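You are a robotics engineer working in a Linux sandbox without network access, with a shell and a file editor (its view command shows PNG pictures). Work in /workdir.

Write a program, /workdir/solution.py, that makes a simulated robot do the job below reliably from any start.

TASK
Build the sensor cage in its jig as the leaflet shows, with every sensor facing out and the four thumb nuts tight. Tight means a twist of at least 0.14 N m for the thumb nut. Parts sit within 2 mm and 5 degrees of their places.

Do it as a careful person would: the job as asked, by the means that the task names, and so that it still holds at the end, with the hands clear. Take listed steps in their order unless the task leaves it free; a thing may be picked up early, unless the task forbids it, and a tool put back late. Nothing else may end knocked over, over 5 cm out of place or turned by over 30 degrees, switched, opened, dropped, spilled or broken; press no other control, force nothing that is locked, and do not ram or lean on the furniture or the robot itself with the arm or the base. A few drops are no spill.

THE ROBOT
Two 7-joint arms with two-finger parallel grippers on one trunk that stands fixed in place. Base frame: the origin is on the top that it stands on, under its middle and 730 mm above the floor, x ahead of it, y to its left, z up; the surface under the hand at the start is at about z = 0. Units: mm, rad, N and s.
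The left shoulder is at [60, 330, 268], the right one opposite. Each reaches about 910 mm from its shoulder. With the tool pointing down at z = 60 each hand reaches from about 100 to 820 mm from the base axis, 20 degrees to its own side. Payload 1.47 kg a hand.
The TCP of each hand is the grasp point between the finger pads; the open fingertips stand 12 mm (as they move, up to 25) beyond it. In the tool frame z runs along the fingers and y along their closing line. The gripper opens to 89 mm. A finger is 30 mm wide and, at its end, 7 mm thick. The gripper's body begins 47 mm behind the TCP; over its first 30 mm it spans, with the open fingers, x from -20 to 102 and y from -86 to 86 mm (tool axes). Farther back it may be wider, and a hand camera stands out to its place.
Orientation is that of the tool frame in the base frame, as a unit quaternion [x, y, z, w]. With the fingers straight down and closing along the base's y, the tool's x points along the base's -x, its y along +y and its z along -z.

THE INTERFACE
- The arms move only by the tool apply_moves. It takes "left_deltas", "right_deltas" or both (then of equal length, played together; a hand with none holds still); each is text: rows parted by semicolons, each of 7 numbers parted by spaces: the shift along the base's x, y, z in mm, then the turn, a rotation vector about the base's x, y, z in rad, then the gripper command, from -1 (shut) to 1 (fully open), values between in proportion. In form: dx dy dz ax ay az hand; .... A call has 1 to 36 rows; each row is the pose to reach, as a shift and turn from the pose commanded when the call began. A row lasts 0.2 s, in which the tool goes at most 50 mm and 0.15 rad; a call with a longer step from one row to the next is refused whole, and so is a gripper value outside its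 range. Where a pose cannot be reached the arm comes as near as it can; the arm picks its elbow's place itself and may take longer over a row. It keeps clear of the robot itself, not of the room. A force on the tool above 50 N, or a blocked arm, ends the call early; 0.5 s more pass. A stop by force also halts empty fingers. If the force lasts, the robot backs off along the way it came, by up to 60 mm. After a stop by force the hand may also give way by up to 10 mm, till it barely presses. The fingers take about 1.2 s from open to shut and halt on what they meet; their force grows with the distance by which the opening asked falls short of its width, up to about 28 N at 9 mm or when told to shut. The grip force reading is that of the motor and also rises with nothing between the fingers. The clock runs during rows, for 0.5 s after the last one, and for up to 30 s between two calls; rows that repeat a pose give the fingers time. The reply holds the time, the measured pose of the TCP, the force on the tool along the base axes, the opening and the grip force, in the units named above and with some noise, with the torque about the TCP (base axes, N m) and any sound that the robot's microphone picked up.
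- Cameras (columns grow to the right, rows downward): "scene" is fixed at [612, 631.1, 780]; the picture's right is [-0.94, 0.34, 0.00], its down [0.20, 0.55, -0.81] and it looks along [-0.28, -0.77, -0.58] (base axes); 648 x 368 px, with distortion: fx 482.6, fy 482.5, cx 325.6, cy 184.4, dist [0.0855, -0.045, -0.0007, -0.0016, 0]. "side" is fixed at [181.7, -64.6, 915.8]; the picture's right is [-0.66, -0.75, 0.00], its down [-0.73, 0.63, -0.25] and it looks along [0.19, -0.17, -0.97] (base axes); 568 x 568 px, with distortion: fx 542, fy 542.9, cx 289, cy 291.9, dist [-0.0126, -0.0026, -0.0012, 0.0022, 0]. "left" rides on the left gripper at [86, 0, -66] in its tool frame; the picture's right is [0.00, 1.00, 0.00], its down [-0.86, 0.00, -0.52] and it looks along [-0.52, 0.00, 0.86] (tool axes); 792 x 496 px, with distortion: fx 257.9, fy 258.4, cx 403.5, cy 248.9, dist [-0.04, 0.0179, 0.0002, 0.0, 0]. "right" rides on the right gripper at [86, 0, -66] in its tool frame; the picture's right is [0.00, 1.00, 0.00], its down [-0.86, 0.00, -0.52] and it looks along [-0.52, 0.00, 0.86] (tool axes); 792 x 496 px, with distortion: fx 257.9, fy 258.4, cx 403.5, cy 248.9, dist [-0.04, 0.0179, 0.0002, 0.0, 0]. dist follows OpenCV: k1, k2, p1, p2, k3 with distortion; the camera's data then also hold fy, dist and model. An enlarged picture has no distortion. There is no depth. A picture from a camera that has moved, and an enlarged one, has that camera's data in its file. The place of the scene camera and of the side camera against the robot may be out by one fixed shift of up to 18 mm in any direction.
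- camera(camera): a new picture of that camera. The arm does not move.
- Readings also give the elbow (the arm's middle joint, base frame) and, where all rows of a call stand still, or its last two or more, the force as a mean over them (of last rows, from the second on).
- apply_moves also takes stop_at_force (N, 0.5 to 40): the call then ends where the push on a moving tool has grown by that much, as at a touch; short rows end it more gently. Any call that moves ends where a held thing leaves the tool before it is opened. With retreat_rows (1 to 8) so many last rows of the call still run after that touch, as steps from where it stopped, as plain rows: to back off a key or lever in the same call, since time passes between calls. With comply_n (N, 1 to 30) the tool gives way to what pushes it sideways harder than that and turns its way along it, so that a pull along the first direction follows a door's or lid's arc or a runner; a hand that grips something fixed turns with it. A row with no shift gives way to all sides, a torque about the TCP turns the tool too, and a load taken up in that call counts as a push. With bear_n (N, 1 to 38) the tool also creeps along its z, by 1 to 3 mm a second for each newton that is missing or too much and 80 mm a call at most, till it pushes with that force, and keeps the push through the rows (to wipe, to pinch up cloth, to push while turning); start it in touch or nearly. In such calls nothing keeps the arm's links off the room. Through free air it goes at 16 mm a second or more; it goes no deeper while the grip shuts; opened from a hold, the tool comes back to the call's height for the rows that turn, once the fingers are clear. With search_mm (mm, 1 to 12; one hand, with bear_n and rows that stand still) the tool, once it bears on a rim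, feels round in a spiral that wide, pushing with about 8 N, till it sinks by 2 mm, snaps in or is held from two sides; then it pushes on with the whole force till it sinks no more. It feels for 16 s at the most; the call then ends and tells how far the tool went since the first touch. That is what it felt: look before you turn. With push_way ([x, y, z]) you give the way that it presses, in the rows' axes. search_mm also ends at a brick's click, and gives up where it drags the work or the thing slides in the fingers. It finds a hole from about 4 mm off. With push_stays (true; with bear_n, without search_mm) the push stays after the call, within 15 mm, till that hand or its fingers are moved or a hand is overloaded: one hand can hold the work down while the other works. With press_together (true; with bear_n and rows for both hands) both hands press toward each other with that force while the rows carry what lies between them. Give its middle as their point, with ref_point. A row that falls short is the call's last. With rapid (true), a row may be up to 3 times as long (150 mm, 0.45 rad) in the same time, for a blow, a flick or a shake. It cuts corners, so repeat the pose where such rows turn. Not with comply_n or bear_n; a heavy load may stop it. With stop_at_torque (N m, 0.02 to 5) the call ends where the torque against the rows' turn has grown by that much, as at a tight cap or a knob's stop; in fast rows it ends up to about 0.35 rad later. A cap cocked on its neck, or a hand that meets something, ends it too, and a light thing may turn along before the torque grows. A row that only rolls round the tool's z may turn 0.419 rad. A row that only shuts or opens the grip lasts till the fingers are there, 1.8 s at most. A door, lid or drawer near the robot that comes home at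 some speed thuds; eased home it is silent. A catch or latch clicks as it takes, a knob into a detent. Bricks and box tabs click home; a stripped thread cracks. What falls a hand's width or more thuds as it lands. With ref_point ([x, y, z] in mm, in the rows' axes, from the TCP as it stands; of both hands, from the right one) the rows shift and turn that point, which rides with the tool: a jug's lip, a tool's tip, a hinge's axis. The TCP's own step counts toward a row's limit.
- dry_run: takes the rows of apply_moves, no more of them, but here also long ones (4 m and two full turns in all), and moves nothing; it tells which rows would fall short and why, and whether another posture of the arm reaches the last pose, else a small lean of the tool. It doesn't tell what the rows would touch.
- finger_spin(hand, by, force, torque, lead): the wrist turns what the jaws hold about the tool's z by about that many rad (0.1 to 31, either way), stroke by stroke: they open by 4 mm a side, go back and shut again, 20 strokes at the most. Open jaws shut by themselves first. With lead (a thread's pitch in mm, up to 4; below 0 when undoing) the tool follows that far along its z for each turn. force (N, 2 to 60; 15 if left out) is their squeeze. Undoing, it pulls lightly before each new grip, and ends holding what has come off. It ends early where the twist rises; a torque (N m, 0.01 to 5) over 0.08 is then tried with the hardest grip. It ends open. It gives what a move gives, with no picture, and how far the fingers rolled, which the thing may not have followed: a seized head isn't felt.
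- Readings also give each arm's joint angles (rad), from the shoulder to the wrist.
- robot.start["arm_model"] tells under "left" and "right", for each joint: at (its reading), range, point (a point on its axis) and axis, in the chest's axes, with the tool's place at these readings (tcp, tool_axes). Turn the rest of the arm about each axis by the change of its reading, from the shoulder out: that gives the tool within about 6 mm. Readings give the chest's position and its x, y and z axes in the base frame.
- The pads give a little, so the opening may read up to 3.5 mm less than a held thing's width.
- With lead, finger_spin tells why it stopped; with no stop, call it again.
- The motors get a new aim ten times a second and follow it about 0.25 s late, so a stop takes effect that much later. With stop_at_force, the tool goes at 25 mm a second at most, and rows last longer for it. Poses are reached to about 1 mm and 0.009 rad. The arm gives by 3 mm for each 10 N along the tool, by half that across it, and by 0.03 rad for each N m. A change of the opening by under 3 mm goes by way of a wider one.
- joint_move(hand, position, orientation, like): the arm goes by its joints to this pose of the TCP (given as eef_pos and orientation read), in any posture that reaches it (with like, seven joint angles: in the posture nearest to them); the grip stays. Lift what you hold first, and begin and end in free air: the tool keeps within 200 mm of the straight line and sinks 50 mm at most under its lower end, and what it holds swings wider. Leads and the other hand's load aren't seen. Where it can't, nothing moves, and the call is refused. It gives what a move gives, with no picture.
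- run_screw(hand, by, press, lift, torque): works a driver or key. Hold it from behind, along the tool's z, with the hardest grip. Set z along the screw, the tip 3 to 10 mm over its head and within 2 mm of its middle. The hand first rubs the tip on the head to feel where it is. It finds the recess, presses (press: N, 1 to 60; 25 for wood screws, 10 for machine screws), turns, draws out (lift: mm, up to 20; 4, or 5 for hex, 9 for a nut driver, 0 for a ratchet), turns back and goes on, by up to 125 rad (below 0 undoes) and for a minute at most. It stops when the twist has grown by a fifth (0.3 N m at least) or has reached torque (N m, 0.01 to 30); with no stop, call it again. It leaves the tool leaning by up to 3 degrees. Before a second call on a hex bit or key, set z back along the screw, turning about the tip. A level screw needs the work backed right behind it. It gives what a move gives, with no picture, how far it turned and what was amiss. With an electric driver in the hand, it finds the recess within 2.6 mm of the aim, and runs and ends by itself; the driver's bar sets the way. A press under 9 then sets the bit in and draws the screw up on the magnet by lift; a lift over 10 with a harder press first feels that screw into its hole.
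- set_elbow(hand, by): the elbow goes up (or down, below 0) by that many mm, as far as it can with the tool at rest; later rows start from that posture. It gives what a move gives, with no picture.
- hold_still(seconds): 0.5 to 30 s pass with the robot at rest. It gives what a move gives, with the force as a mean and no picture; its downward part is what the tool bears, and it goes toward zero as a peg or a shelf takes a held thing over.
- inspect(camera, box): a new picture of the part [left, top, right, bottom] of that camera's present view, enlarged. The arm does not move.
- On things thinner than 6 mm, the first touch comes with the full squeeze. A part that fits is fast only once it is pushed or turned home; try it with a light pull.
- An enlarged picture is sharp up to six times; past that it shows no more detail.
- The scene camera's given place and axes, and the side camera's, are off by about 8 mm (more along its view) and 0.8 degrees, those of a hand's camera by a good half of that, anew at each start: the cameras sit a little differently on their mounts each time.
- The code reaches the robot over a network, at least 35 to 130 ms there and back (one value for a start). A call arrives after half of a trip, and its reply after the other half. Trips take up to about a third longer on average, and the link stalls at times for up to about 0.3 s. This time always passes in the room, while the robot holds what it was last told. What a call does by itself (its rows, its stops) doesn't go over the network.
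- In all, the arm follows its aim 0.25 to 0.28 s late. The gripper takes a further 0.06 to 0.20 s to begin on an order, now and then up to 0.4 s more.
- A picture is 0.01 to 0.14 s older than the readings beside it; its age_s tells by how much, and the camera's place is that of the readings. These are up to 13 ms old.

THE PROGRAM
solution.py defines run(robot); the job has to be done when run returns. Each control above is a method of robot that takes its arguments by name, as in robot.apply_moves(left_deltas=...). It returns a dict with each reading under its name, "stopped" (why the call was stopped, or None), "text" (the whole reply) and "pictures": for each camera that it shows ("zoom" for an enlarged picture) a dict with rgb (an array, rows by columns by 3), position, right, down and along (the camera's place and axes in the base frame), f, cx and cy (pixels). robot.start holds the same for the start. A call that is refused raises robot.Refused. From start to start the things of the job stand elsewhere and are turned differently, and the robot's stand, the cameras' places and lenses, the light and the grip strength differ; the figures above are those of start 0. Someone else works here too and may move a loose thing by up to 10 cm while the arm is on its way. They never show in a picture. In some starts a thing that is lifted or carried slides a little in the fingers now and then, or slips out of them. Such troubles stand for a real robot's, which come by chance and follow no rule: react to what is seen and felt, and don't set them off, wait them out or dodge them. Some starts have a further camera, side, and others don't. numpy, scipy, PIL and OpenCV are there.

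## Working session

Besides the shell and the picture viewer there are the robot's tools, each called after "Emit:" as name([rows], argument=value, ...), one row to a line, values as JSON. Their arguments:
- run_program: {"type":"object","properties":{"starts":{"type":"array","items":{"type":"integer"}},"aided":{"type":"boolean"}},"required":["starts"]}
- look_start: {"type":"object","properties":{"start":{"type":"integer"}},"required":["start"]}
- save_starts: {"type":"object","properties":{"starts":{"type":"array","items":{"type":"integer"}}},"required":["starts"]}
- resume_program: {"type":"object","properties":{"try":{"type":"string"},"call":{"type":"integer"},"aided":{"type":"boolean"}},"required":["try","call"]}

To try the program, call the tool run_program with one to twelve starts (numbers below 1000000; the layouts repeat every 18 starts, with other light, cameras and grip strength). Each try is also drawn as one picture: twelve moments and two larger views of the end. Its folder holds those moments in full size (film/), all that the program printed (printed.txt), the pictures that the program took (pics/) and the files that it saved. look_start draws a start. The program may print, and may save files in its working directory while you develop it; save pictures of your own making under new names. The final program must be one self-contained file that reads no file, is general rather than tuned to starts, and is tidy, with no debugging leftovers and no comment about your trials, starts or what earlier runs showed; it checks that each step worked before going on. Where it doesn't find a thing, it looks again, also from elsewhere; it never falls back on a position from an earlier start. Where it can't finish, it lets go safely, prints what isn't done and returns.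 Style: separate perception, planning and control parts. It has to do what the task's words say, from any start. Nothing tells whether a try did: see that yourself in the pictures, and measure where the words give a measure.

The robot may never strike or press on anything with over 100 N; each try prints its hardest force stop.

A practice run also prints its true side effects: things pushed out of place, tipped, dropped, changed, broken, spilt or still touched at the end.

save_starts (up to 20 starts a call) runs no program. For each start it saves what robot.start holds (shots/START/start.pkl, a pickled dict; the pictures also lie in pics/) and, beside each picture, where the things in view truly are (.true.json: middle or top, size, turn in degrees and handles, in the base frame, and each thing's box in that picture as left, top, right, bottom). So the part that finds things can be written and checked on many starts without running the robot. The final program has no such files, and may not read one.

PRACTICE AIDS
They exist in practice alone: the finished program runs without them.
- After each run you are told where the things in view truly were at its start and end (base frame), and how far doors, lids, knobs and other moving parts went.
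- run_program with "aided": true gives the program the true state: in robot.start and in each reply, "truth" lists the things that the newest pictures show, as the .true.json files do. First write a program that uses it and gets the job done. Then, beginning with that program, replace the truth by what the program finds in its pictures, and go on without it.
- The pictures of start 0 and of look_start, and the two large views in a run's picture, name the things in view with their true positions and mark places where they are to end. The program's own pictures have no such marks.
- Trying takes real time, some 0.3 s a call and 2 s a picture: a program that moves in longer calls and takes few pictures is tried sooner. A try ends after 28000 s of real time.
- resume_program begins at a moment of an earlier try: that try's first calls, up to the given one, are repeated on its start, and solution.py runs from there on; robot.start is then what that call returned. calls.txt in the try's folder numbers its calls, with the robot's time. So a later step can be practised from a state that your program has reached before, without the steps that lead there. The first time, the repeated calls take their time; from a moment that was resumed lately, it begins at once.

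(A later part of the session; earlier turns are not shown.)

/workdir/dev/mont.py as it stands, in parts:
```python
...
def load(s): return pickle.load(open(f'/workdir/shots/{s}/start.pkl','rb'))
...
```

```bash
cd /workdir; ls; ls dev dev/src runs; wc -l dev/src/*; cat dev/src/a_geometry.py dev/src/b_parts.py
```

```text
dev
pics
runs
shots
solution.py
start0
dev:
base.py
base2.py
fitjig.py
lib.py
m.py
m_left.png
m_right.png
m_scene.png
m_side.png
mont.py
src
t1.py
t2.py
t3.py
truth.py
v.png
v1.png
vis.py
x_jig.npy

dev/src:
a_geometry.py
b_parts.py
c_perception.py
d_search.py

runs:
002_start4
003_start4
004_start4
005_start4
006_start4
007_start11
008_start0
008_start1
008_start10
008_start2
008_start22
008_start23
008_start24
008_start25
008_start26
008_start27
008_start29
008_start3
  186 dev/src/a_geometry.py
  100 dev/src/b_parts.py
  161 dev/src/c_perception.py
  167 dev/src/d_search.py
  614 total
"""Builds the sensor cage in its jig: posts, sensor panels, slip ring panel, thumb nuts.

Lengths are in mm, angles in rad, forces in N; poses are 4 x 4 matrices in the base frame.
"""
import itertools
import math

import cv2
import numpy as np
from scipy import ndimage
from scipy.optimize import least_squares
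from scipy.spatial.transform import Rotation

QUARTER = math.pi / 2


class Trouble(Exception):
    """A step did not work out."""


# ======================================================================================
# Geometry
# ======================================================================================

def pose(position=(0, 0, 0), rotvec=(0, 0, 0)):
    T = np.eye(4)
    T[:3, :3] = cv2.Rodrigues(np.array(rotvec, float))[0]
    T[:3, 3] = position
    return T


def upright(x, y, z=0.0, yaw=0.0):
    return pose((x, y, z), (0, 0, yaw))


def inverse(T):
    Q = np.eye(4)
    Q[:3, :3] = T[:3, :3].T
    Q[:3, 3] = -T[:3, :3].T @ T[:3, 3]
    return Q


def apply(T, points):
    return np.asarray(points, float) @ T[:3, :3].T + T[:3, 3]


def raised(T, height):
    return pose((0, 0, height)) @ T


def rotvec_of(R):
    return Rotation.from_matrix(R[:3, :3]).as_rotvec()


def yaw_of(T):
    return math.atan2(T[1, 0], T[0, 0])


def tilt_of(T):
    return math.acos(min(1.0, abs(T[2, 2])))


def wrap(angle, period=2 * math.pi):
    return (angle + period / 2) % period - period / 2


def unit(v):
    return v / (np.linalg.norm(v, axis=-1, keepdims=True) + 1e-12)


def gap(A, B):
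    """Distance between two poses as seen from above."""
    return float(np.linalg.norm(A[:2, 3] - B[:2, 3]))


# How a solid looks. OPEN is the background, HIDES a thing that only covers others.
OPEN, DARK, LIGHT, HIDES = range(4)


class Solid:
    """A convex body spanned by two rings of corners."""

    def __init__(self, lower, upper, tone=LIGHT):
        lower, upper = np.asarray(lower, float), np.asarray(upper, float)
        self.lower, self.upper, self.tone = lower, upper, tone
        lower_next, upper_next = np.roll(lower, -1, 0), np.roll(upper, -1, 0)
        pairs = ((lower, lower_next), (upper, upper_next), (lower, upper))
        self.edges = np.concatenate([np.stack(pair, 1) for pair in pairs])
        self.centre = (lower.mean(0) + upper.mean(0)) / 2
        self.radius = np.linalg.norm(np.vstack([lower, upper]) - self.centre, axis=1).max()
        normals = unit(np.vstack([np.cross(upper_next - lower, lower_next - upper),
                                  np.cross(lower, lower_next).sum(0),
                                  np.cross(upper, upper_next).sum(0)]))
        on_faces = np.vstack([lower, lower[:1], upper[:1]])
        self.normals = normals * np.sign(((on_faces - self.centre) * normals).sum(1))[:, None]
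        self.offsets = (self.normals * on_faces).sum(1)

    def moved(self, T, tone=None):
        return Solid(apply(T, self.lower), apply(T, self.upper), tone or self.tone)

    def distance(self, points):
        return (points @ self.normals.T - self.offsets).max(-1)

    def hit(self, eye, rays):
        """How far each ray from the eye goes before it meets this body."""
        depth = np.full(len(rays), np.inf)
        towards = self.centre - eye
        near = np.flatnonzero(towards @ towards - (rays @ towards) ** 2 <= self.radius ** 2)
        slope = rays[near] @ self.normals.T
        slope[np.abs(slope) < 1e-9] = 1e-9
        t = (self.offsets - self.normals @ eye) / slope
        enter = np.where(slope < 0, t, -np.inf).max(1)
        leave = np.where(slope > 0, t, np.inf).min(1)
        depth[near] = np.where((enter < leave) & (enter > 0), enter, np.inf)
        return depth


def prism(corners, z0, z1, tone=LIGHT):
    return Solid([(x, y, z0) for x, y in corners], [(x, y, z1) for x, y in corners], tone)


def box(x0, x1, y0, y1, z0, z1, tone=LIGHT):
    return prism([(x0, y0), (x1, y0), (x1, y1), (x0, y1)], z0, z1, tone)


def circle(radius, x=0.0, y=0.0, sides=24):
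    angles = np.arange(sides) * 2 * math.pi / sides
    return np.c_[x + radius * np.cos(angles), y + radius * np.sin(angles)]


def cone(x, y, z0, z1, r0, r1, tone=LIGHT, sides=24):
    return Solid(np.c_[circle(r0, x, y, sides), np.full(sides, z0)],
                 np.c_[circle(r1, x, y, sides), np.full(sides, z1)], tone)


def band(inner, outer, z0, z1, tone=LIGHT):
    """The ring between two polygons with equally many corners, in convex pieces."""
    return [prism([inner[k - 1], outer[k - 1], outer[k], inner[k]], z0, z1, tone)
            for k in range(len(inner))]


def placed(solids, T, tone=None):
    return [solid.moved(T, tone) for solid in solids]


def fourfold(solids):
    return [solid for k in range(4) for solid in placed(solids, upright(0, 0, 0, k * QUARTER))]


class Shape:
    """Solids, with points spread along their edges."""

    def __init__(self, solids, spacing):
        self.solids = solids
        edges = np.concatenate([solid.edges for solid in solids if solid.tone != HIDES])
        spans = edges[:, 1] - edges[:, 0]
        counts = np.maximum(1, np.round(np.linalg.norm(spans, axis=1) / spacing)).astype(int)
        edge = np.repeat(np.arange(len(edges)), counts)
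        share = np.concatenate([(np.arange(n) + 0.5) / n for n in counts])
        self.points = edges[edge, 0] + spans[edge] * share[:, None]
        self.tangents = unit(spans[edge])

    def outline(self, eye, others=()):
        """The edge points where the eye sees the tone change.

        Gives their numbers, the way across each edge, and the sign with which the
        brightness changes that way (0 where that is not known).
        """
        solids = [*self.solids, *others]
        tones = np.array([solid.tone for solid in solids] + [OPEN])

        def look(points):
            rays = unit(points - eye)
            depths = np.array([solid.hit(eye, rays) for solid in solids] + [np.full(len(rays), 1e6)])
            return tones[depths.argmin(0)], depths.min(0)

        across = unit(np.cross(self.tangents, self.points - eye))
        before, depth_before = look(self.points - 0.01 * across)
        after, depth_after = look(self.points + 0.01 * across)
        in_front = np.minimum(depth_before, depth_after) > np.linalg.norm(self.points - eye, axis=1) - 0.3
        seen = np.flatnonzero(in_front & (before != after) & (before != HIDES) & (after != HIDES))
        points, step = self.points[seen], 0.5 * across[seen]
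        seen = seen[(look(points - step)[0] == before[seen]) & (look(points + step)[0] == after[seen])]
        return seen, across[seen], (before[seen] == DARK) * 1 - (after[seen] == DARK) * 1


# ======================================================================================
# The parts and the hand. A part's origin is in the middle of its underside.
# ======================================================================================

BOLT_AT = 44.0          # from the middle of the jig, along both of its axes
SOCKET_FLOOR = 10.5     # heights above the bench
SOCKET_TOP = 15.5
BOLT_TOP = 95.7
BOARD_TOP = 8.0
RACK_FLOOR = 6.0
RACK_TOP = 20.0
RACK_PITCH = 36.0
POST_WIDTH, POST_HEIGHT = 15.0, 76.0
PANEL_WIDTH, PANEL_HEIGHT, PANEL_THICKNESS = 78.6, 70.0, 2.0
LID_WIDTH, LID_THICKNESS = 106.0, 2.0      # the lid is the slip ring panel
HUB_WIDTH, HUB_TOP, LID_HEIGHT = 22.0, 30.0, 34.5
NUT_WIDTH, NUT_HEIGHT = 19.3, 12.0
THREAD_PITCH = 0.8


def jig_solids():
    z = SOCKET_FLOOR
    section = [(7.9, z), (10.85, z), (10.85, z + 4.15), (9.9, z + 4.9), (7.9, z + 4.0)]
    wall = Solid([(u, -u, h) for u, h in section], [(u, u, h) for u, h in section], DARK)
    bolt = [cone(0, 0, z, BOLT_TOP - 1, 2.45, 2.45, sides=16),
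            cone(0, 0, BOLT_TOP - 1, BOLT_TOP, 2.45, 1.45, sides=16)]
    return fourfold(placed(fourfold([wall]) + bolt, upright(BOLT_AT, BOLT_AT)))


def post_solids():
    def square(lo, hi, z):
        return [(lo, lo, z), (hi, lo, z), (hi, hi, z), (lo, hi, z)]

    half, top = POST_WIDTH / 2, POST_HEIGHT
    leg = [Solid(square(1.35, half - 0.5, 0), square(1.35, half, 0.5), DARK),
           Solid(square(1.35, half, 0.5), square(1.35, half, top - 0.5), DARK),
           Solid(square(1.35, half, top - 0.5), square(1.35, half - 0.5, top), DARK)]
    return fourfold(leg) + [box(-4.05, 4.05, -4.05, 4.05, 0, top, DARK)]


def panel_solids():
    """The plate spans x and z; the sensor is on its +y side."""
    w, h, t = PANEL_WIDTH / 2, PANEL_HEIGHT / 2, PANEL_THICKNESS / 2
    flat = []
    for u, v in itertools.product((-1, 1), repeat=2):
        for corners in ([(0, h - 7.5), (w, h - 7.5), (w, h - 2.3), (w - 2.3, h), (0, h)],
                        [(w - 8, 0), (w, 0), (w, h - 7), (w - 8, h - 7)],
                        [(14.7, 8.5), (w - 6, h - 8.6), (w - 9.6, h - 5), (11.5, 12)],
                        [(0, 0), (14.7, 0), (14.7, 8.5), (11.5, 12), (0, 12)]):
            flat.append(prism(np.array(corners) * (u, v), -t, t))
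    flat.append(box(-12.6, 12.6, -8.8, 8.8, -t - 2.5, -t, DARK))
    return placed(flat, pose((0, 0, h), (QUARTER, 0, 0)))


def lid_solids():
    w, t = LID_WIDTH / 2, LID_THICKNESS
    hole = circle(3.1, BOLT_AT, BOLT_AT, 16)
    ways = hole - BOLT_AT
    pad = BOLT_AT + (w - BOLT_AT) * ways / np.abs(ways).max(1, keepdims=True)
    spoke = prism([(11, 13), (13, 11), (36, 34), (34, 36)], 0, t)
    quarter = [box(41, w, -35.1, 35.1, 0, t), spoke, *band(hole, pad, 0, t)]
    return fourfold(quarter) + [cone(0, 0, t, 4.5, 22, 22, DARK, 36),
                                cone(0, 0, 4.5, HUB_TOP, HUB_WIDTH / 2, HUB_WIDTH / 2, DARK),
                                cone(0, 0, HUB_TOP, LID_HEIGHT, 3.9, 3.9, LIGHT, 16)]


def nut_solids():
    return [cone(0, 0, 0, NUT_HEIGHT, NUT_WIDTH / 2, NUT_WIDTH / 2)]


JIG = Shape(jig_solids(), 2.0)
POST = Shape(post_solids(), 1.2)
PANEL = Shape(panel_solids(), 2.0)
LID = Shape(lid_solids(), 2.5)
NUT = Shape(nut_solids(), 1.2)

FINGER_REACH = 25.0     # from the TCP to the fingertips at narrow openings
CAMERA_ON_TOOL = np.array([[0, -0.8562, -0.5166, 86.3],
                           [1, 0, 0, 0],
                           [0, -0.5166, 0.8562, -66.6],
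                           [0, 0, 0, 1]])


def finger_solids(opening, tone=HIDES):
    """Pads, finger backs and knuckles in the tool frame."""
    half = opening / 2
    tip = math.sqrt(55 ** 2 - (half - 9) ** 2) - 30
    finger = [box(-15.5, 15.5, half, half + 7.5, tip - 48, tip, tone),
              box(-9, 9, half, half + 12, tip - 50, tip - 8, tone),
              Solid([(x, y, tip - 40) for x, y in ((-16, half), (16, half), (16, half + 19), (-16, half + 19))],
                    [(x, y, -75) for x, y in ((-16, 0), (16, 0), (16, half + 58), (-16, half + 58))], tone)]
    return finger + placed(finger, upright(0, 0, 0, math.pi))


def palm_solids():
    """Gripper body, hand camera and wrist in the tool frame."""
    return [box(-22, 22, -52, 52, -80, -47), box(-55, 40, -55, 55, -160, -77),
            box(60, 102, -22, 22, -110, -47), cone(0, 0, -290, -160, 55, 55, sides=8)]
```

```bash
cd /workdir; cat dev/src/c_perception.py dev/src/d_search.py; cat dev/lib.py dev/t3.py dev/base2.py; cat solution.py
```

```text
# ======================================================================================
# Perception: pictures, and fitting shapes to the edges in them
# ======================================================================================

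class View:
    """A picture from the hand camera. `mount` corrects the camera pose that came with it."""

    def __init__(self, picture, opening, mount):
        self.rgb = np.ascontiguousarray(picture['rgb'])
        self.size = np.array(self.rgb.shape[1::-1])
        self.focal = np.array([picture['f'], picture.get('fy', picture['f'])])
        self.centre = np.array([picture['cx'], picture['cy']])
        self.distortion = picture.get('dist')
        u, _, vt = np.linalg.svd(np.column_stack([picture[k] for k in ('right', 'down', 'along')]))
        self.given = pose(picture['position'])
        self.given[:3, :3] = u @ vt
        self.tool = self.given @ inverse(CAMERA_ON_TOOL)
        self.opening, self.mount = opening, mount
        self.tones = cv2.GaussianBlur(np.sqrt(self.rgb.astype(np.float32) + 8), (0, 0), 0.7)

    @property
    def camera(self):
        return self.given @ self.mount

    def pixels(self, points):
        """Where points given in the camera's frame appear."""
        xy = points[..., :2] / np.maximum(points[..., 2:], 1e-3)
        if self.distortion is not None:
            k1, k2, p1, p2, k3 = self.distortion
            x, y = xy[..., 0], xy[..., 1]
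            r2 = np.minimum(x * x + y * y, 5.0)
            gain = 1 + r2 * (k1 + r2 * (k2 + r2 * k3))
            xy = np.stack([x * gain + 2 * p1 * x * y + p2 * (r2 + 2 * x * x),
                           y * gain + p1 * (r2 + 2 * y * y) + 2 * p2 * x * y], -1)
        return xy * self.focal + self.centre

    def project(self, points):
        return self.pixels(apply(inverse(self.camera), points))

    def open_to_view(self):
        """Mask of the pixels that the hand itself does not cover."""
        mask = np.ones(self.rgb.shape[:2], np.uint8)
        for solid in finger_solids(self.opening) + palm_solids()[:1]:
            corners = self.project(apply(self.tool, solid.edges[:, 0]))
            cv2.fillConvexPoly(mask, cv2.convexHull(np.clip(corners, -9e3, 9e3).astype(np.int32)), 0)
        return cv2.erode(mask, np.ones((15, 15), np.uint8))


def sample(image, pixels, border=cv2.BORDER_REPLICATE):
    pixels = pixels.astype(np.float32)
    return cv2.remap(image, pixels[..., 0], pixels[..., 1], cv2.INTER_LINEAR, borderMode=border)


class EdgeMatch:
    """For each outline point of a shape, the best edge in a view within `reach` mm."""

    def __init__(self, view, shape, in_camera, reach, others):
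        seen, across, sign = shape.outline(inverse(in_camera)[:3, 3], others)
        points = apply(in_camera, shape.points[seen])
        pixels = view.pixels(points)
        inside = (points[:, 2] > 10) & (pixels > 4).all(1) & (pixels < view.size - 5).all(1)
        seen, across, sign, pixels = seen[inside], across[inside], sign[inside], pixels[inside]
        self.view, self.points = view, shape.points[seen]

        def shift(way):
            return (view.pixels(apply(in_camera, self.points + 0.1 * way)) - pixels) * 10

        along = unit(shift(shape.tangents[seen]))
        normals = np.c_[-along[:, 1], along[:, 0]]
        per_mm = (shift(across) * normals).sum(1)
        self.normals, self.per_mm = normals * np.sign(per_mm)[:, None], np.abs(per_mm) + 1e-6
        self.found, self.weights = pixels, np.zeros(len(seen))
        if len(seen):
            self._scan(along, sign, np.maximum(reach * self.per_mm, 2.0)[:, None])

    def _scan(self, along, sign, span):
        count = int(min(span.max(), 90)) + 2
        steps = np.arange(-count, count + 1)
        lines = self.found[:, None] + steps[:, None] * self.normals[:, None]
        profile = sum(sample(self.view.tones, lines + k * along[:, None]) for k in (-2, 0, 2)) / 3
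        slope = (profile[:, 2:] - profile[:, :-2]) / 2
        slope = np.where(sign[:, None] != 0, sign[:, None] * slope.mean(2), np.sqrt((slope ** 2).mean(2)))
        steps, middle = steps[2:-2], slope[:, 1:-1]
        peaks = (middle >= slope[:, :-2]) & (middle > slope[:, 2:]) & (np.abs(steps) <= span)
        merit = np.where(peaks, middle, 0) * np.exp(-0.7 * (steps / span) ** 2)
        row, best = np.arange(len(merit)), merit.argmax(1)
        a, b, c = (slope[row, best + k] for k in range(3))
        offsets = steps[best] + np.clip(0.5 * (a - c) / np.minimum(a - 2 * b + c, -1e-6), -0.5, 0.5)
        self.found = self.found + offsets[:, None] * self.normals
        self.weights = np.where(merit[row, best] > 0, np.clip((b - 0.06) / 0.25, 0, 1), 0)

    def misfit(self, in_camera):
        """Distances in mm between the outline and the edges found."""
        pixels = self.view.pixels(apply(in_camera, self.points))
        return ((pixels - self.found) * self.normals).sum(1) / self.per_mm


def adjust(views, shape, in_camera, spread, reaches, others=lambda values, view: ()):
    """Finds the values for which in_camera(values, view) lays the shape on its edges.

    The values start at zero, and `spread` tells how far each is expected to be off.
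    Gives them, and the share of the outline that lies on an edge in the end.
    """
    spread = np.asarray(spread, float)
    values, free = np.zeros(len(spread)), np.flatnonzero(spread)
    support = 0.0
    for reach in reaches:
        matches = [EdgeMatch(view, shape, in_camera(values, view), reach, others(values, view)) for view in views]

        def misfit(trial):
            return np.concatenate([match.misfit(in_camera(trial, match.view)) for match in matches])

        strength = np.concatenate([match.weights for match in matches])
        if len(strength) < 12:
            return values, 0.0
        errors = misfit(values)
        jacobian = np.column_stack([misfit(values + 1e-3 * np.diag(spread)[k]) - errors for k in free]) * 1e3
        scale, step = max(reach / 3, 0.1), np.zeros(len(free))
        for _ in range(8):
            weights = strength / (1 + ((errors + jacobian @ step) / scale) ** 2) ** 2 / (0.3 + 2 * scale) ** 2
            step = -np.linalg.solve(jacobian.T @ (jacobian * weights[:, None]) + np.eye(len(free)),
                                    jacobian.T @ (weights * errors) + values[free] / spread[free])
        values[free] += step * spread[free]
        tolerance = np.maximum(0.3, 0.8 / np.concatenate([match.per_mm for match in matches]))
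        support = float(np.mean((strength > 0.1) & (np.abs(errors + jacobian @ step) < tolerance)))
    return values, support


def fit(views, shape, guess, spread, reaches, scenery=()):
    """The pose of a part near `guess`, and the share of its outline that bears it out.

    `spread` is for shifts along and turns about the part's own axes.
    """
    def moved(values):
        return guess @ pose(values[:3], values[3:])

    def others(values, view):
        back = inverse(moved(values))
        return placed(finger_solids(view.opening), back @ view.tool) + placed(scenery, back)

    values, support = adjust(views, shape, lambda values, view: inverse(view.camera) @ moved(values),
                             spread, reaches, others)
    return moved(values), support


def calibrate(views, jig, mount, reaches):
    """Refines the pose of the jig and the camera's mount together."""
    def split(values):
        return jig @ upright(values[0], values[1], 0, values[2]), mount @ pose(values[3:6], values[6:])

    def in_camera(values, view):
        new_jig, new_mount = split(values)
        return inverse(view.given @ new_mount) @ new_jig

    def fingers(values, view):
        return placed(finger_solids(view.opening), inverse(jig) @ view.tool)

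    values, support = adjust(views, JIG, in_camera, [4, 4, 0.03] + [4] * 3 + [0.01] * 3, reaches, fingers)
    return *split(values), support


# ======================================================================================
# Perception: searching the bench
# ======================================================================================

class TopView:
    """Views redrawn on level planes over a piece of the bench; rows run along y."""

    def __init__(self, views, low, high, cell):
        self.views, self.low, self.cell = views, np.array(low, float), cell
        self.x, self.y = np.meshgrid(np.arange(low[0], high[0], cell), np.arange(low[1], high[1], cell))
        self.masks = [view.open_to_view().astype(np.float32) for view in views]

    def layers(self, height, feature):
        """Per view: feature(picture redrawn at that height), and how much it counts there."""
        points = np.dstack([self.x, self.y, np.full(self.x.shape, height)])
        for view, mask in zip(self.views, self.masks):
            local = apply(inverse(view.camera), points)
            pixels = view.pixels(local)
            steepness = (view.camera[2, 3] - height) / np.linalg.norm(local, axis=2)
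            weight = sample(mask, pixels, cv2.BORDER_CONSTANT) * (local[..., 2] > 20) * steepness ** 2
            weight = cv2.erode(weight.astype(np.float32), np.ones((5, 5), np.uint8))
            yield feature(sample(view.rgb, pixels).astype(np.float32)), weight

    def mean(self, height, feature):
        total, count = 0.0, 0.05
        for values, weight in self.layers(height, feature):
            total, count = total + values * weight, count + weight
        return total / count

    def stencil(self, polygons, yaw, radius):
        """A kernel that averages over polygons (even-odd rule) turned by yaw."""
        half, fine = math.ceil(radius / self.cell), 4
        image = np.zeros(((2 * half + 1) * fine,) * 2, np.uint8)
        turn = upright(0, 0, 0, yaw)[:2, :2]
        cv2.fillPoly(image, [np.round(((np.asarray(p) @ turn.T / self.cell + half + 0.5) * fine - 0.5) * 16)
                             .astype(np.int32) for p in polygons], 1, shift=4)
        kernel = cv2.resize(image.astype(np.float32), (2 * half + 1,) * 2, interpolation=cv2.INTER_AREA)
        return kernel / kernel.sum()

    def average(self, image, polygons, yaw=0.0):
        radius = max(np.linalg.norm(polygon, axis=1).max() for polygon in polygons)
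        return cv2.filter2D(image, -1, self.stencil(polygons, yaw, radius))

    def shifted(self, image, offset):
        """The image as found `offset` mm away from each cell."""
        move = np.c_[np.eye(2), -np.asarray(offset[:2]) / self.cell]
        return cv2.warpAffine(image, move, image.shape[::-1])

    def along_edges(self, field, segments, yaw):
        """How well a field of edge directions follows line segments turned by yaw, -1 to 1."""
        segments = np.asarray(segments, float) @ upright(0, 0, 0, yaw)[:2, :2].T / self.cell
        half = math.ceil(np.abs(segments).max()) + 3
        kernel, total = np.zeros((2 * half + 1,) * 2, np.complex64), 0
        for start, end in segments:
            way = complex(*(end - start))
            count = math.ceil(abs(way) * 3)
            cells = np.round(np.linspace(start, end, count) + half).astype(int)
            np.add.at(kernel, (cells[:, 1], cells[:, 0]), -(way / abs(way)) ** 2)
            total += count
        parts = [cv2.filter2D(np.ascontiguousarray(part(field)), -1, np.ascontiguousarray(part(kernel)))
                 for part in (np.real, np.imag)]
        return sum(parts) / total

    def peaks(self, score_at, yaws, count, apart):
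        """The best (score, x, y, yaw) of score_at(yaw), at least `apart` mm from each other."""
        best, best_yaw = np.full(self.x.shape, -np.inf), np.zeros(self.x.shape)
        for yaw in yaws:
            score = score_at(yaw)
            best_yaw[score > best] = yaw
            best = np.maximum(best, score)
        found = []
        for _ in range(count):
            at = np.unravel_index(best.argmax(), best.shape)
            found.append((float(best[at]), self.x[at], self.y[at], best_yaw[at]))
            best[np.hypot(self.x - self.x[at], self.y - self.y[at]) < apart] = -np.inf
        return found


def rectangle(half_x, half_y):
    return np.array([(-half_x, -half_y), (half_x, -half_y), (half_x, half_y), (-half_x, half_y)])


def sides_of(polygon):
    return [(polygon[k - 1], polygon[k]) for k in range(len(polygon))]


def brightness(rgb):
    return np.log(rgb.mean(2) + 10)


def yellowness(rgb):
    r, g, b = rgb.transpose(2, 0, 1)
    return np.clip((np.minimum(r, 1.3 * g) - b - 2 * np.maximum(0, g - r)) / (np.maximum(r, g) + 15), 0, 0.5) * 2


def edge_field(rgb):
    """Edge directions as complex numbers of doubled angle, their strength levelled off."""
    image = cv2.GaussianBlur(np.log(rgb + 15), (0, 0), 0.6)
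    slope = cv2.Sobel(image, -1, 1, 0, scale=1 / 8) + 1j * cv2.Sobel(image, -1, 0, 1, scale=1 / 8)
    field = (slope ** 2).mean(2)
    return (field / (np.abs(field) + 0.03 ** 2)).astype(np.complex64)


def turns(period, step):
    return np.arange(0, period - 1e-6, math.radians(step))


def search_jig(top):
    """Four dark square frames on a light ground."""
    image = top.mean(SOCKET_FLOOR + 2.5, lambda rgb: brightness(rgb) - cv2.blur(brightness(rgb), (31, 31)))

    def score_at(yaw):
        frame = top.average(image, [rectangle(11, 11), rectangle(7.5, 7.5)], yaw)
        inside = top.average(image, [rectangle(6, 6)], yaw)
        around = top.average(image, [rectangle(17, 17), rectangle(13, 13)], yaw)
        socket = np.minimum(inside + 0.1, around) - frame
        corners = apply(upright(0, 0, 0, yaw), np.c_[rectangle(BOLT_AT, BOLT_AT), np.zeros(4)])
        return np.min([top.shifted(socket, corner) for corner in corners], 0)

    return top.peaks(score_at, turns(QUARTER, 3), 2, 30)


def search_posts(top, count):
    """Slim things that are darker than their surroundings at every height."""
    scores = []
    for height in np.linspace(BOARD_TOP + 6, BOARD_TOP + POST_HEIGHT - 4, 4):
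        def darkness(rgb):
            image = brightness(rgb)
            window = np.ones((int(50 / top.cell) | 1,) * 2, np.uint8)
            return np.clip(cv2.morphologyEx(image, cv2.MORPH_CLOSE, window) - image, 0, 1.2)
        scores.append(top.average(top.mean(height, darkness), [circle(7)]))
    score = (np.min(scores, 0) + np.mean(scores, 0)) / 2
    return top.peaks(lambda yaw: score, [0], count, 25)


def search_lid(top, count):
    """A square frame around a dark disc."""
    field = top.mean(LID_THICKNESS, edge_field)
    image = top.mean(4, lambda rgb: brightness(rgb) - cv2.blur(brightness(rgb), (61, 61)))
    disc = top.average(image, [circle(36), circle(27)]) - top.average(image, [circle(20), circle(8)])
    lines = sides_of(rectangle(LID_WIDTH / 2, LID_WIDTH / 2)) + sides_of(rectangle(41, 41)) + sides_of(circle(22))
    return top.peaks(lambda yaw: top.along_edges(field, lines, yaw) * np.clip(disc * 2, 0, 1),
                     turns(QUARTER, 2), count, 40)


def search_rack(top, count):
    """A plate with four rails that run along its x axis."""
    low, high = top.mean(RACK_FLOOR - 2, edge_field), top.mean(RACK_FLOOR + PANEL_HEIGHT, edge_field)
    places = (np.arange(4) - 1.5) * RACK_PITCH
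    plate = sides_of(rectangle(52, 70))
    tops = [((-38, y), (38, y)) for y in places]
    return top.peaks(lambda yaw: (top.along_edges(low, plate, yaw) + top.along_edges(high, tops, yaw)) / 2,
                     turns(math.pi, 2), count, 40)


def search_nuts(top, count):
    """Round yellow things, on the bench or on a board."""
    scores = []
    for foot in (0, BOARD_TOP):
        yellow = top.mean(foot + NUT_HEIGHT * 0.7, yellowness)
        blob = top.average(yellow, [circle(9), circle(3)]) - top.average(yellow, [circle(20), circle(14)])
        rim = top.along_edges(top.mean(foot + NUT_HEIGHT, edge_field), sides_of(circle(NUT_WIDTH / 2)), 0)
        scores.append(np.sqrt(np.clip(blob, 0, 1)) * rim)
    score = np.max(scores, 0)
    return top.peaks(lambda yaw: score, [0], count, 15)


import glob, json, sys, time, pickle
_src=''.join(open(f).read() for f in sorted(glob.glob('/workdir/dev/src/[a-z]_*.py')))
exec(compile(_src,'src','exec'))
sys.path.insert(0,'/workdir/dev')
from truth import truth
from vis import loadpic, sheet
np.set_printoptions(precision=2,suppress=True,linewidth=170)
JIGS={s:(336,-150) for s in range(18)}
JIGS.update({0:(336,-250),8:(336,-350),10:(336,-350),11:(286,-300),12:(286,-300),13:(236,-350),17:(336,-250)})
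def overlay(view,shape,T,reach=1,scenery=(),scale=1,gain=1):
    im=cv2.resize(np.clip(view.rgb[:,:,::-1]*float(gain),0,255).astype(np.uint8),None,fx=scale,fy=scale,interpolation=cv2.INTER_CUBIC)
    C=inverse(view.camera)@T
    m=EdgeMatch(view,shape,C,reach,placed(finger_solids(view.opening),inverse(T)@view.tool)+placed(scenery,inverse(T)))
    uv=view.pixels(apply(C,m.points)); e=np.abs(m.misfit(C))
    for a,w,k in zip(uv,m.weights,e):
        cv2.circle(im,tuple(np.round((a+.5)*scale-.5).astype(int)),1,(0,255,0) if w>.1 and k<.3 else (0,0,255),-1)
    return im
from lib import *
for s in (0,1,2,3,22,23,24,26,27,10,29):
    fs=sorted(glob.glob(f'/workdir/runs/008_start{s}/pics/*right.png'))[1:]
    out=[]
    t0=time.time()
    for f in fs:
        v=View(loadpic(f),4.5,np.eye(4))
        r=search_jig(TopView([v],(-50,-700),(700,200),2.0))
        J=JIGS[s%18]
        out.append(f'[{r[0][0]:.2f} {r[1][0]:.2f} {r[0][1]-J[0]:.0f} {r[0][2]-J[1]:.0f} {math.degrees(r[0][3]):.0f}]')
    print(s,*out,round(time.time()-t0,1))
import numpy as np, cv2, pickle, math, time
from scipy.spatial.transform import Rotation as Rot
np.set_printoptions(precision=2, suppress=True, linewidth=200)
DOWN = np.array([[-1., 0, 0], [0, 1, 0], [0, 0, -1]])
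def rv(v): return Rot.from_rotvec(v).as_matrix()
def ori(s): return rv([s[4], s[5], 0]) @ rv([0, 0, s[3]]) @ DOWN
class Arm:
    def __init__(s, robot, side):
        s.robot, s.side = robot, side
        s.grip = 1.0; s.s = np.zeros(6)
        s.take(robot.start); s.cmd = s.s.copy()
    def take(s, r):
        s.r = r
        R = Rot.from_quat(r[s.side + '_orientation']).as_matrix() @ DOWN.T
        ax = np.cross([0, 0, 1], R[:, 2]); n = np.linalg.norm(ax)
        lean = ax * (math.atan2(n, R[2, 2]) / n if n > 1e-9 else 1)
        Z = rv(-lean) @ R
        yaw = math.atan2(Z[1, 0], Z[0, 0]); yaw += 2 * np.pi * round((s.s[3] - yaw) / 2 / np.pi)
        s.s = np.r_[r[s.side + '_eef_pos'], yaw, lean[:2]]
        return r
    def text(s, states):
        return '; '.join(' '.join(f'{v:.4f}' for v in [*(t[:3] - s.cmd[:3]), *Rot.from_matrix(ori(t) @ ori(s.cmd).T).as_rotvec(), s.grip]) for t in states)
    def go(s, *t, **kw):
        t = np.r_[t, np.zeros(6 - len(t))]
        d = t - s.cmd
        n = max(1, math.ceil(np.linalg.norm(d[:3]) / 40), math.ceil(np.linalg.norm(d[3:]) / 0.13))
        st = [s.cmd + d * k / n for k in range(1, n + 1)] + [t]
        while st:
            part, st = st[:22], st[22:]
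            r = s.robot.apply_moves(**{s.side + '_deltas': s.text(part)}, **kw)
            s.s = part[-1]; s.take(r); s.cmd = part[-1]
            if r['stopped'] or np.linalg.norm(s.s[:3] - s.cmd[:3]) > 4:
                print('SHORT', s.s, s.cmd, r['stopped'], r['text'][:300].split('time:')[0]); s.cmd = s.s.copy(); break
        return r
    def dry(s, *ts):
        return s.robot.dry_run(**{s.side + '_deltas': s.text([np.r_[t, np.zeros(6 - len(t))] for t in ts])})
import numpy as np, cv2, pickle, math, time
from scipy.spatial.transform import Rotation as Rot
np.set_printoptions(precision=2, suppress=True, linewidth=200)
DOWN = np.array([[-1., 0, 0], [0, 1, 0], [0, 0, -1]])
def rv(v): return Rot.from_rotvec(v).as_matrix()
def ori(s): return rv([s[4], s[5], 0]) @ rv([0, 0, s[3]]) @ DOWN
class Arm:
    def __init__(s, robot, side):
        s.robot, s.side = robot, side
        s.grip = 1.0; s.s = np.zeros(6)
        s.take(robot.start); s.cmd = s.s.copy()
    def take(s, r):
        s.r = r
        R = Rot.from_quat(r[s.side + '_orientation']).as_matrix() @ DOWN.T
        ax = np.cross([0, 0, 1], R[:, 2]); n = np.linalg.norm(ax)
        lean = ax * (math.atan2(n, R[2, 2]) / n if n > 1e-9 else 1)
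        Z = rv(-lean) @ R
        yaw = math.atan2(Z[1, 0], Z[0, 0]); yaw += 2 * np.pi * round((s.s[3] - yaw) / 2 / np.pi)
        s.s = np.r_[r[s.side + '_eef_pos'], yaw, lean[:2]]
        return r
    def text(s, states):
        return '; '.join(' '.join(f'{v:.4f}' for v in [*(t[:3] - s.cmd[:3]), *Rot.from_matrix(ori(t) @ ori(s.cmd).T).as_rotvec(), s.grip]) for t in states)
    def go(s, *t, **kw):
        t = np.r_[t, np.zeros(6 - len(t))]
        d = t - s.cmd
        n = max(1, math.ceil(np.linalg.norm(d[:3]) / 40), math.ceil(np.linalg.norm(d[3:]) / 0.13))
        st = [s.cmd + d * k / n for k in range(1, n + 1)] + [t]
        while st:
            part, st = st[:22], st[22:]
            r = s.robot.apply_moves(**{s.side + '_deltas': s.text(part)}, **kw)
            s.s = part[-1]; s.take(r); s.cmd = part[-1]
            if r['stopped'] or np.linalg.norm(s.s[:3] - s.cmd[:3]) > 4:
                print('SHORT', s.s, s.cmd, r['stopped'], r['text'][:300].split('time:')[0]); s.cmd = s.s.copy(); break
        return r
    def dry(s, *ts):
        return s.robot.dry_run(**{s.side + '_deltas': s.text([np.r_[t, np.zeros(6 - len(t))] for t in ts])})

def run(robot):
    L, R = Arm(robot, 'left'), Arm(robot, 'right')
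    L.go(330, 280, 330, 0.5)
    R.grip = -0.9
    for t in [(310,-260,280,0.4), (380,-240,280,1.57), (380,-240,280,3.14), (330,-260,280,4.71), (310,-360,260,3.7), (260,-90,260,2.6)]:
        r = R.go(*t)
        robot.camera(camera='right')
```

View /workdir/start0/pics/000_scene.png

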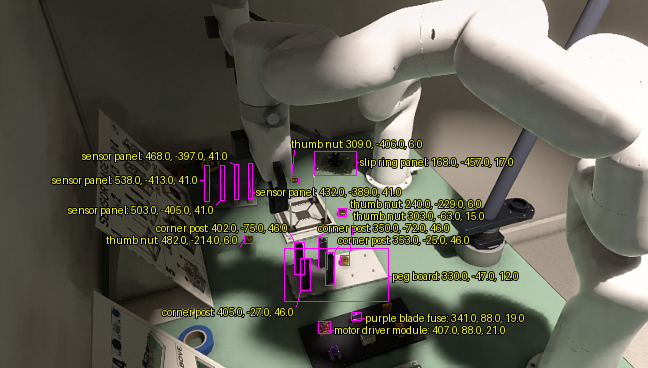

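View /workdir/start0/pics/000_side.png

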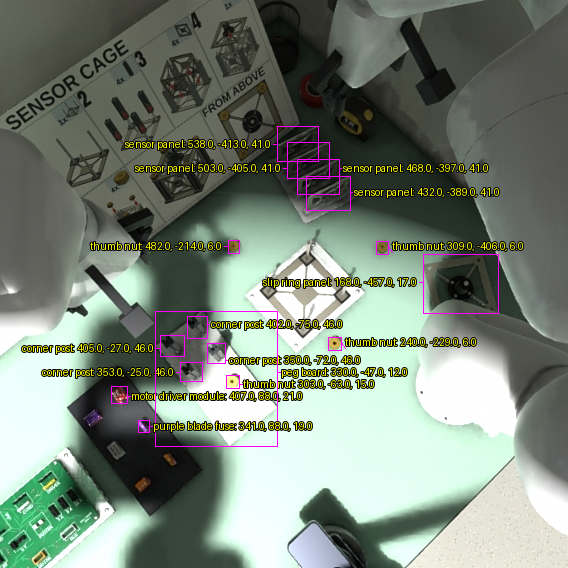

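```bash
cd /workdir; cat dev/truth.py; sed -n 1,200p dev/vis.py | grep -n "def " ; python -c "
import pickle,pprint
s=pickle.load(open('shots/0/start.pkl','rb'))
print(s.keys())
pprint.pprint(s['arm_model'],width=200)
"; ls runs/008_start0 runs/008_start0/pics; cat shots/0/pics/*scene*.true.json | head -c 2500
```

```text
import json,glob
def truth(s):
    seen={}
    for f in sorted(glob.glob(f'/workdir/shots/{s}/pics/*.true.json')):
        for t in json.load(open(f))['things']:
            t={k:v for k,v in t.items() if k!='box'}
            seen[json.dumps(t)]=t
    return list(seen.values())
if __name__=='__main__':
    names=set()
    for s in range(18):
        T=truth(s)
        print('---',s)
        by={}
        for t in T: by.setdefault(t['name'],[]).append(t); names.add((t['name'],tuple(t['size'])))
        for n in sorted(by):
            if n in('motor driver module','purple blade fuse'): continue
            print('  ',n,' '.join(f"({t['centre'][0]:.0f},{t['centre'][1]:.0f},{t['centre'][2]:.0f}|{t['yaw']:.0f},{t['tilt']})" for t in by[n]))
    print(names)
6:def pose(p=(0, 0, 0), rotvec=(0, 0, 0)):
11:def inv(T):
16:def apply(T, P): return np.asarray(P, float) @ T[:3, :3].T + T[:3, 3]
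17:def unit(v): return v / (np.linalg.norm(v, axis=-1, keepdims=True) + 1e-12)
20:    def __init__(s, pic, mount=None):
33:    def T(s): return s.given @ s.mount
34:    def pixel(s, Q):
43:    def project(s, P): return s.pixel(apply(inv(s.T), P))
44:    def sample(s, uv, img=None):
51:    def __init__(s, lower, upper, tone):
65:    def moved(s, T, tone=None): return Solid(apply(T, s.lower), apply(T, s.upper), s.tone if tone is None else tone)
66:    def hit(s, eye, rays):
76:def prism(xy, z0, z1, tone):
79:def box(x0, x1, y0, y1, z0, z1, tone): return prism([(x0, y0), (x1, y0), (x1, y1), (x0, y1)], z0, z1, tone)
80:def ring(x, y, z, r, n=24):
83:def cone(x, y, z0, z1, r0, r1, tone, n=24): return Solid(ring(x, y, z0, r0, n), ring(x, y, z1, r1, n), tone)
84:def fourfold(solids): return [b.moved(pose(rotvec=(0, 0, k * np.pi / 2))) for k in range(4) for b in solids]
87:    def __init__(s, solids, spacing=1.5, like=None):
98:    def outline(s, eye, others=(), margin=0.5):
101:        def cast(P):
113:def match(view, T, model, reach, others=()):
144:def draw(view, T, model, m, name=None, good=None):
154:def bundle(views, build, place, x0, sigma, reaches, verbose=True):
162:        def res(x, pts=None):
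178:def loadpic(path):
183:def rectify(view, T, w, h, ppm, grid=5, gain=1):
193:def sheet(ims, cols, name='/workdir/dev/v.png'):
dict_keys(['stopped', 'text', 'time', 'left_eef_pos', 'left_orientation', 'left_contact_force', 'left_ft_torque', 'left_width', 'left_grasp_force', 'left_joint angles', 'left_elbow', 'right_eef_pos', 'right_orientation', 'right_contact_force', 'right_ft_torque', 'right_width', 'right_grasp_force', 'right_joint angles', 'right_elbow', 'chest position', 'chest axes', 'pictures', 'arm_model'])
{'left': {'at': [0.52866, 0.22305, 0.23195, 1.64567, -0.05306, 1.27898, -2.3712],
          'axis': [[0.0, 0.0, -1.0], [0.5044, 0.8635, 0.0], [-0.191, 0.1116, -0.9752], [0.6844, 0.7273, -0.0509], [-0.6873, 0.6669, 0.2877], [0.6964, 0.7177, 0.0], [0.0, 0.0, 1.0]],
          'point': [[60.0, 330.0, 0.0], [60.0, 330.0, 0.0], [116.0, 297.3, 285.8], [152.9, 261.7, 274.5], [407.2, 20.8, 250.0], [407.2, 20.8, 250.0], [461.7, -32.2, 153.1]],
          'range': [[-3.05433, 3.05433], [-2.02458, 2.05949], [-3.05433, 3.05433], [-0.05236, 3.15905], [-3.05433, 3.05433], [-1.65806, 3.10669], [-3.05433, 3.05433]],
          'slides': [False, False, False, False, False, False, False],
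          'tcp': [461.7, -32.2, 3.3],
          'tool_axes': [[-1.0, -0.0001, 0.0], [-0.0001, 1.0, 0.0], [0.0, 0.0, -1.0]]},
 'right': {'at': [-1.07285, -0.4564, 0.67021, 2.06106, 0.27925, 1.45264, 2.65325],
           'axis': [[0.0, 0.0, 1.0], [0.8786, 0.4776, 0.0], [-0.2105, 0.3872, 0.8977], [0.4222, 0.8642, -0.2737], [0.877, -0.4659, -0.118], [0.4691, 0.8831, -0.0001], [-0.0001, 0.0, -1.0]],
           'point': [[60.0, -330.0, 0.0], [60.0, -330.0, 0.0], [-1.7, -216.6, 263.1], [44.6, -233.4, 281.2], [362.8, -378.2, 314.8], [362.8, -378.2, 314.8], [429.9, -413.9, 217.8]],
           'range': [[-3.05433, 3.05433], [-2.02458, 2.05949], [-3.05433, 3.05433], [-0.05236, 3.15905], [-3.05433, 3.05433], [-1.65806, 3.10669], [-3.05433, 3.05433]],
           'slides': [False, False, False, False, False, False, False],
           'tcp': [429.9, -413.9, 68.0],
           'tool_axes': [[-1.0, 0.0, 0.0001], [0.0, 1.0, 0.0], [-0.0001, 0.0, -1.0]]}}
runs/008_start0:
calls.txt
film
film.png
pics
printed.txt
solution.py

runs/008_start0/pics:
000_left.json
000_left.png
000_right.json
000_right.png
000_scene.json
000_scene.png
000_side.json
000_side.png
003_right.json
003_right.png
006_right.json
006_right.png
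008_right.json
008_right.png
011_right.json
011_right.png
013_right.json
013_right.png
016_right.json
016_right.png
{"time_s": 0.0, "things": [{"name": "corner post", "centre": [353.0, -25.0, 46.0], "size": [15.0, 15.0, 76.0], "yaw": -93.0, "tilt": 0, "foot_top_z": [8.0, 84.0], "box": [325, 252, 334, 285]}, {"name": "sensor panel", "centre": [432.0, -389.0, 41.0], "size": [79.0, 7.0, 70.0], "yaw": -103.0, "tilt": 2, "foot_top_z": [6.0, 76.0], "box": [248, 163, 252, 198]}, {"name": "corner post", "centre": [350.0, -72.0, 46.0], "size": [15.0, 15.0, 76.0], "yaw": -93.0, "tilt": 0, "foot_top_z": [8.0, 84.0], "box": [318, 237, 327, 269]}, {"name": "sensor panel", "centre": [468.0, -397.0, 41.0], "size": [79.0, 7.0, 70.0], "yaw": -103.0, "tilt": 2, "foot_top_z": [6.0, 76.0], "box": [234, 164, 238, 199]}, {"name": "corner post", "centre": [405.0, -27.0, 46.0], "size": [15.0, 15.0, 76.0], "yaw": -93.0, "tilt": 0, "foot_top_z": [8.0, 84.0], "box": [300, 258, 310, 290]}, {"name": "sensor panel", "centre": [503.0, -405.0, 41.0], "size": [79.0, 7.0, 70.0], "yaw": -103.0, "tilt": 2, "foot_top_z": [6.0, 76.0], "box": [220, 165, 224, 200]}, {"name": "corner post", "centre": [402.0, -75.0, 46.0], "size": [15.0, 15.0, 76.0], "yaw": -93.0, "tilt": 0, "foot_top_z": [8.0, 84.0], "box": [294, 242, 304, 274]}, {"name": "sensor panel", "centre": [538.0, -413.0, 41.0], "size": [79.0, 7.0, 70.0], "yaw": -103.0, "tilt": 2, "foot_top_z": [6.0, 76.0], "box": [204, 165, 209, 201]}, {"name": "slip ring panel", "centre": [168.0, -457.0, 17.0], "size": [106.0, 106.0, 34.0], "yaw": 148.0, "tilt": 0, "foot_top_z": [0.0, 35.0], "box": [314, 151, 356, 175]}, {"name": "thumb nut", "centre": [303.0, -63.0, 15.0], "size": [20.0, 19.0, 12.0], "yaw": -73.0, "tilt": 7, "foot_top_z": [7.0, 22.0], "box": [340, 255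, 349, 265]}, {"name": "thumb nut", "centre": [482.0, -214.0, 6.0], "size": [20.0, 19.0, 12.0], "yaw": -40.0, "tilt": 0, "foot_top_z": [0.0, 12.0], "box": [244, 235, 253, 243]}, {"name": "thumb nut", "centre": [309.0, -406.0, 6.0], "size": [20.0, 19.0, 12.0], "yaw": -105.0, "tilt": 0, "foot_top_z": [0.0, 12.0], "box": [291, 177, 298, 183]}, {"name": "thumb nut", "centre": [240.0, -229.0, 6.0], "size": [20.0, 19.0, 12.0], "yaw": 71.0, "tilt": 0, "foot_top_z": [0.0, 12.0], "box": [338, 208, 346, 216]}, {"name": "motor driver module", "centre": [407.0, 88.0, 21.0], "size": [21.0, 16.0, 21.0], "yaw": 0.0, "tilt": 0, "foot_top_z": [10.0, 31.0], "box": [318, 321, 330, 333]}, {"name": "peg board", "centre": [330.0, -47.0, 12.0], "size": [96.0, 204.0, 24.0], "yaw": -93.0, "tilt": 0, "foot_top_z": [0.0, 24.0], "
```

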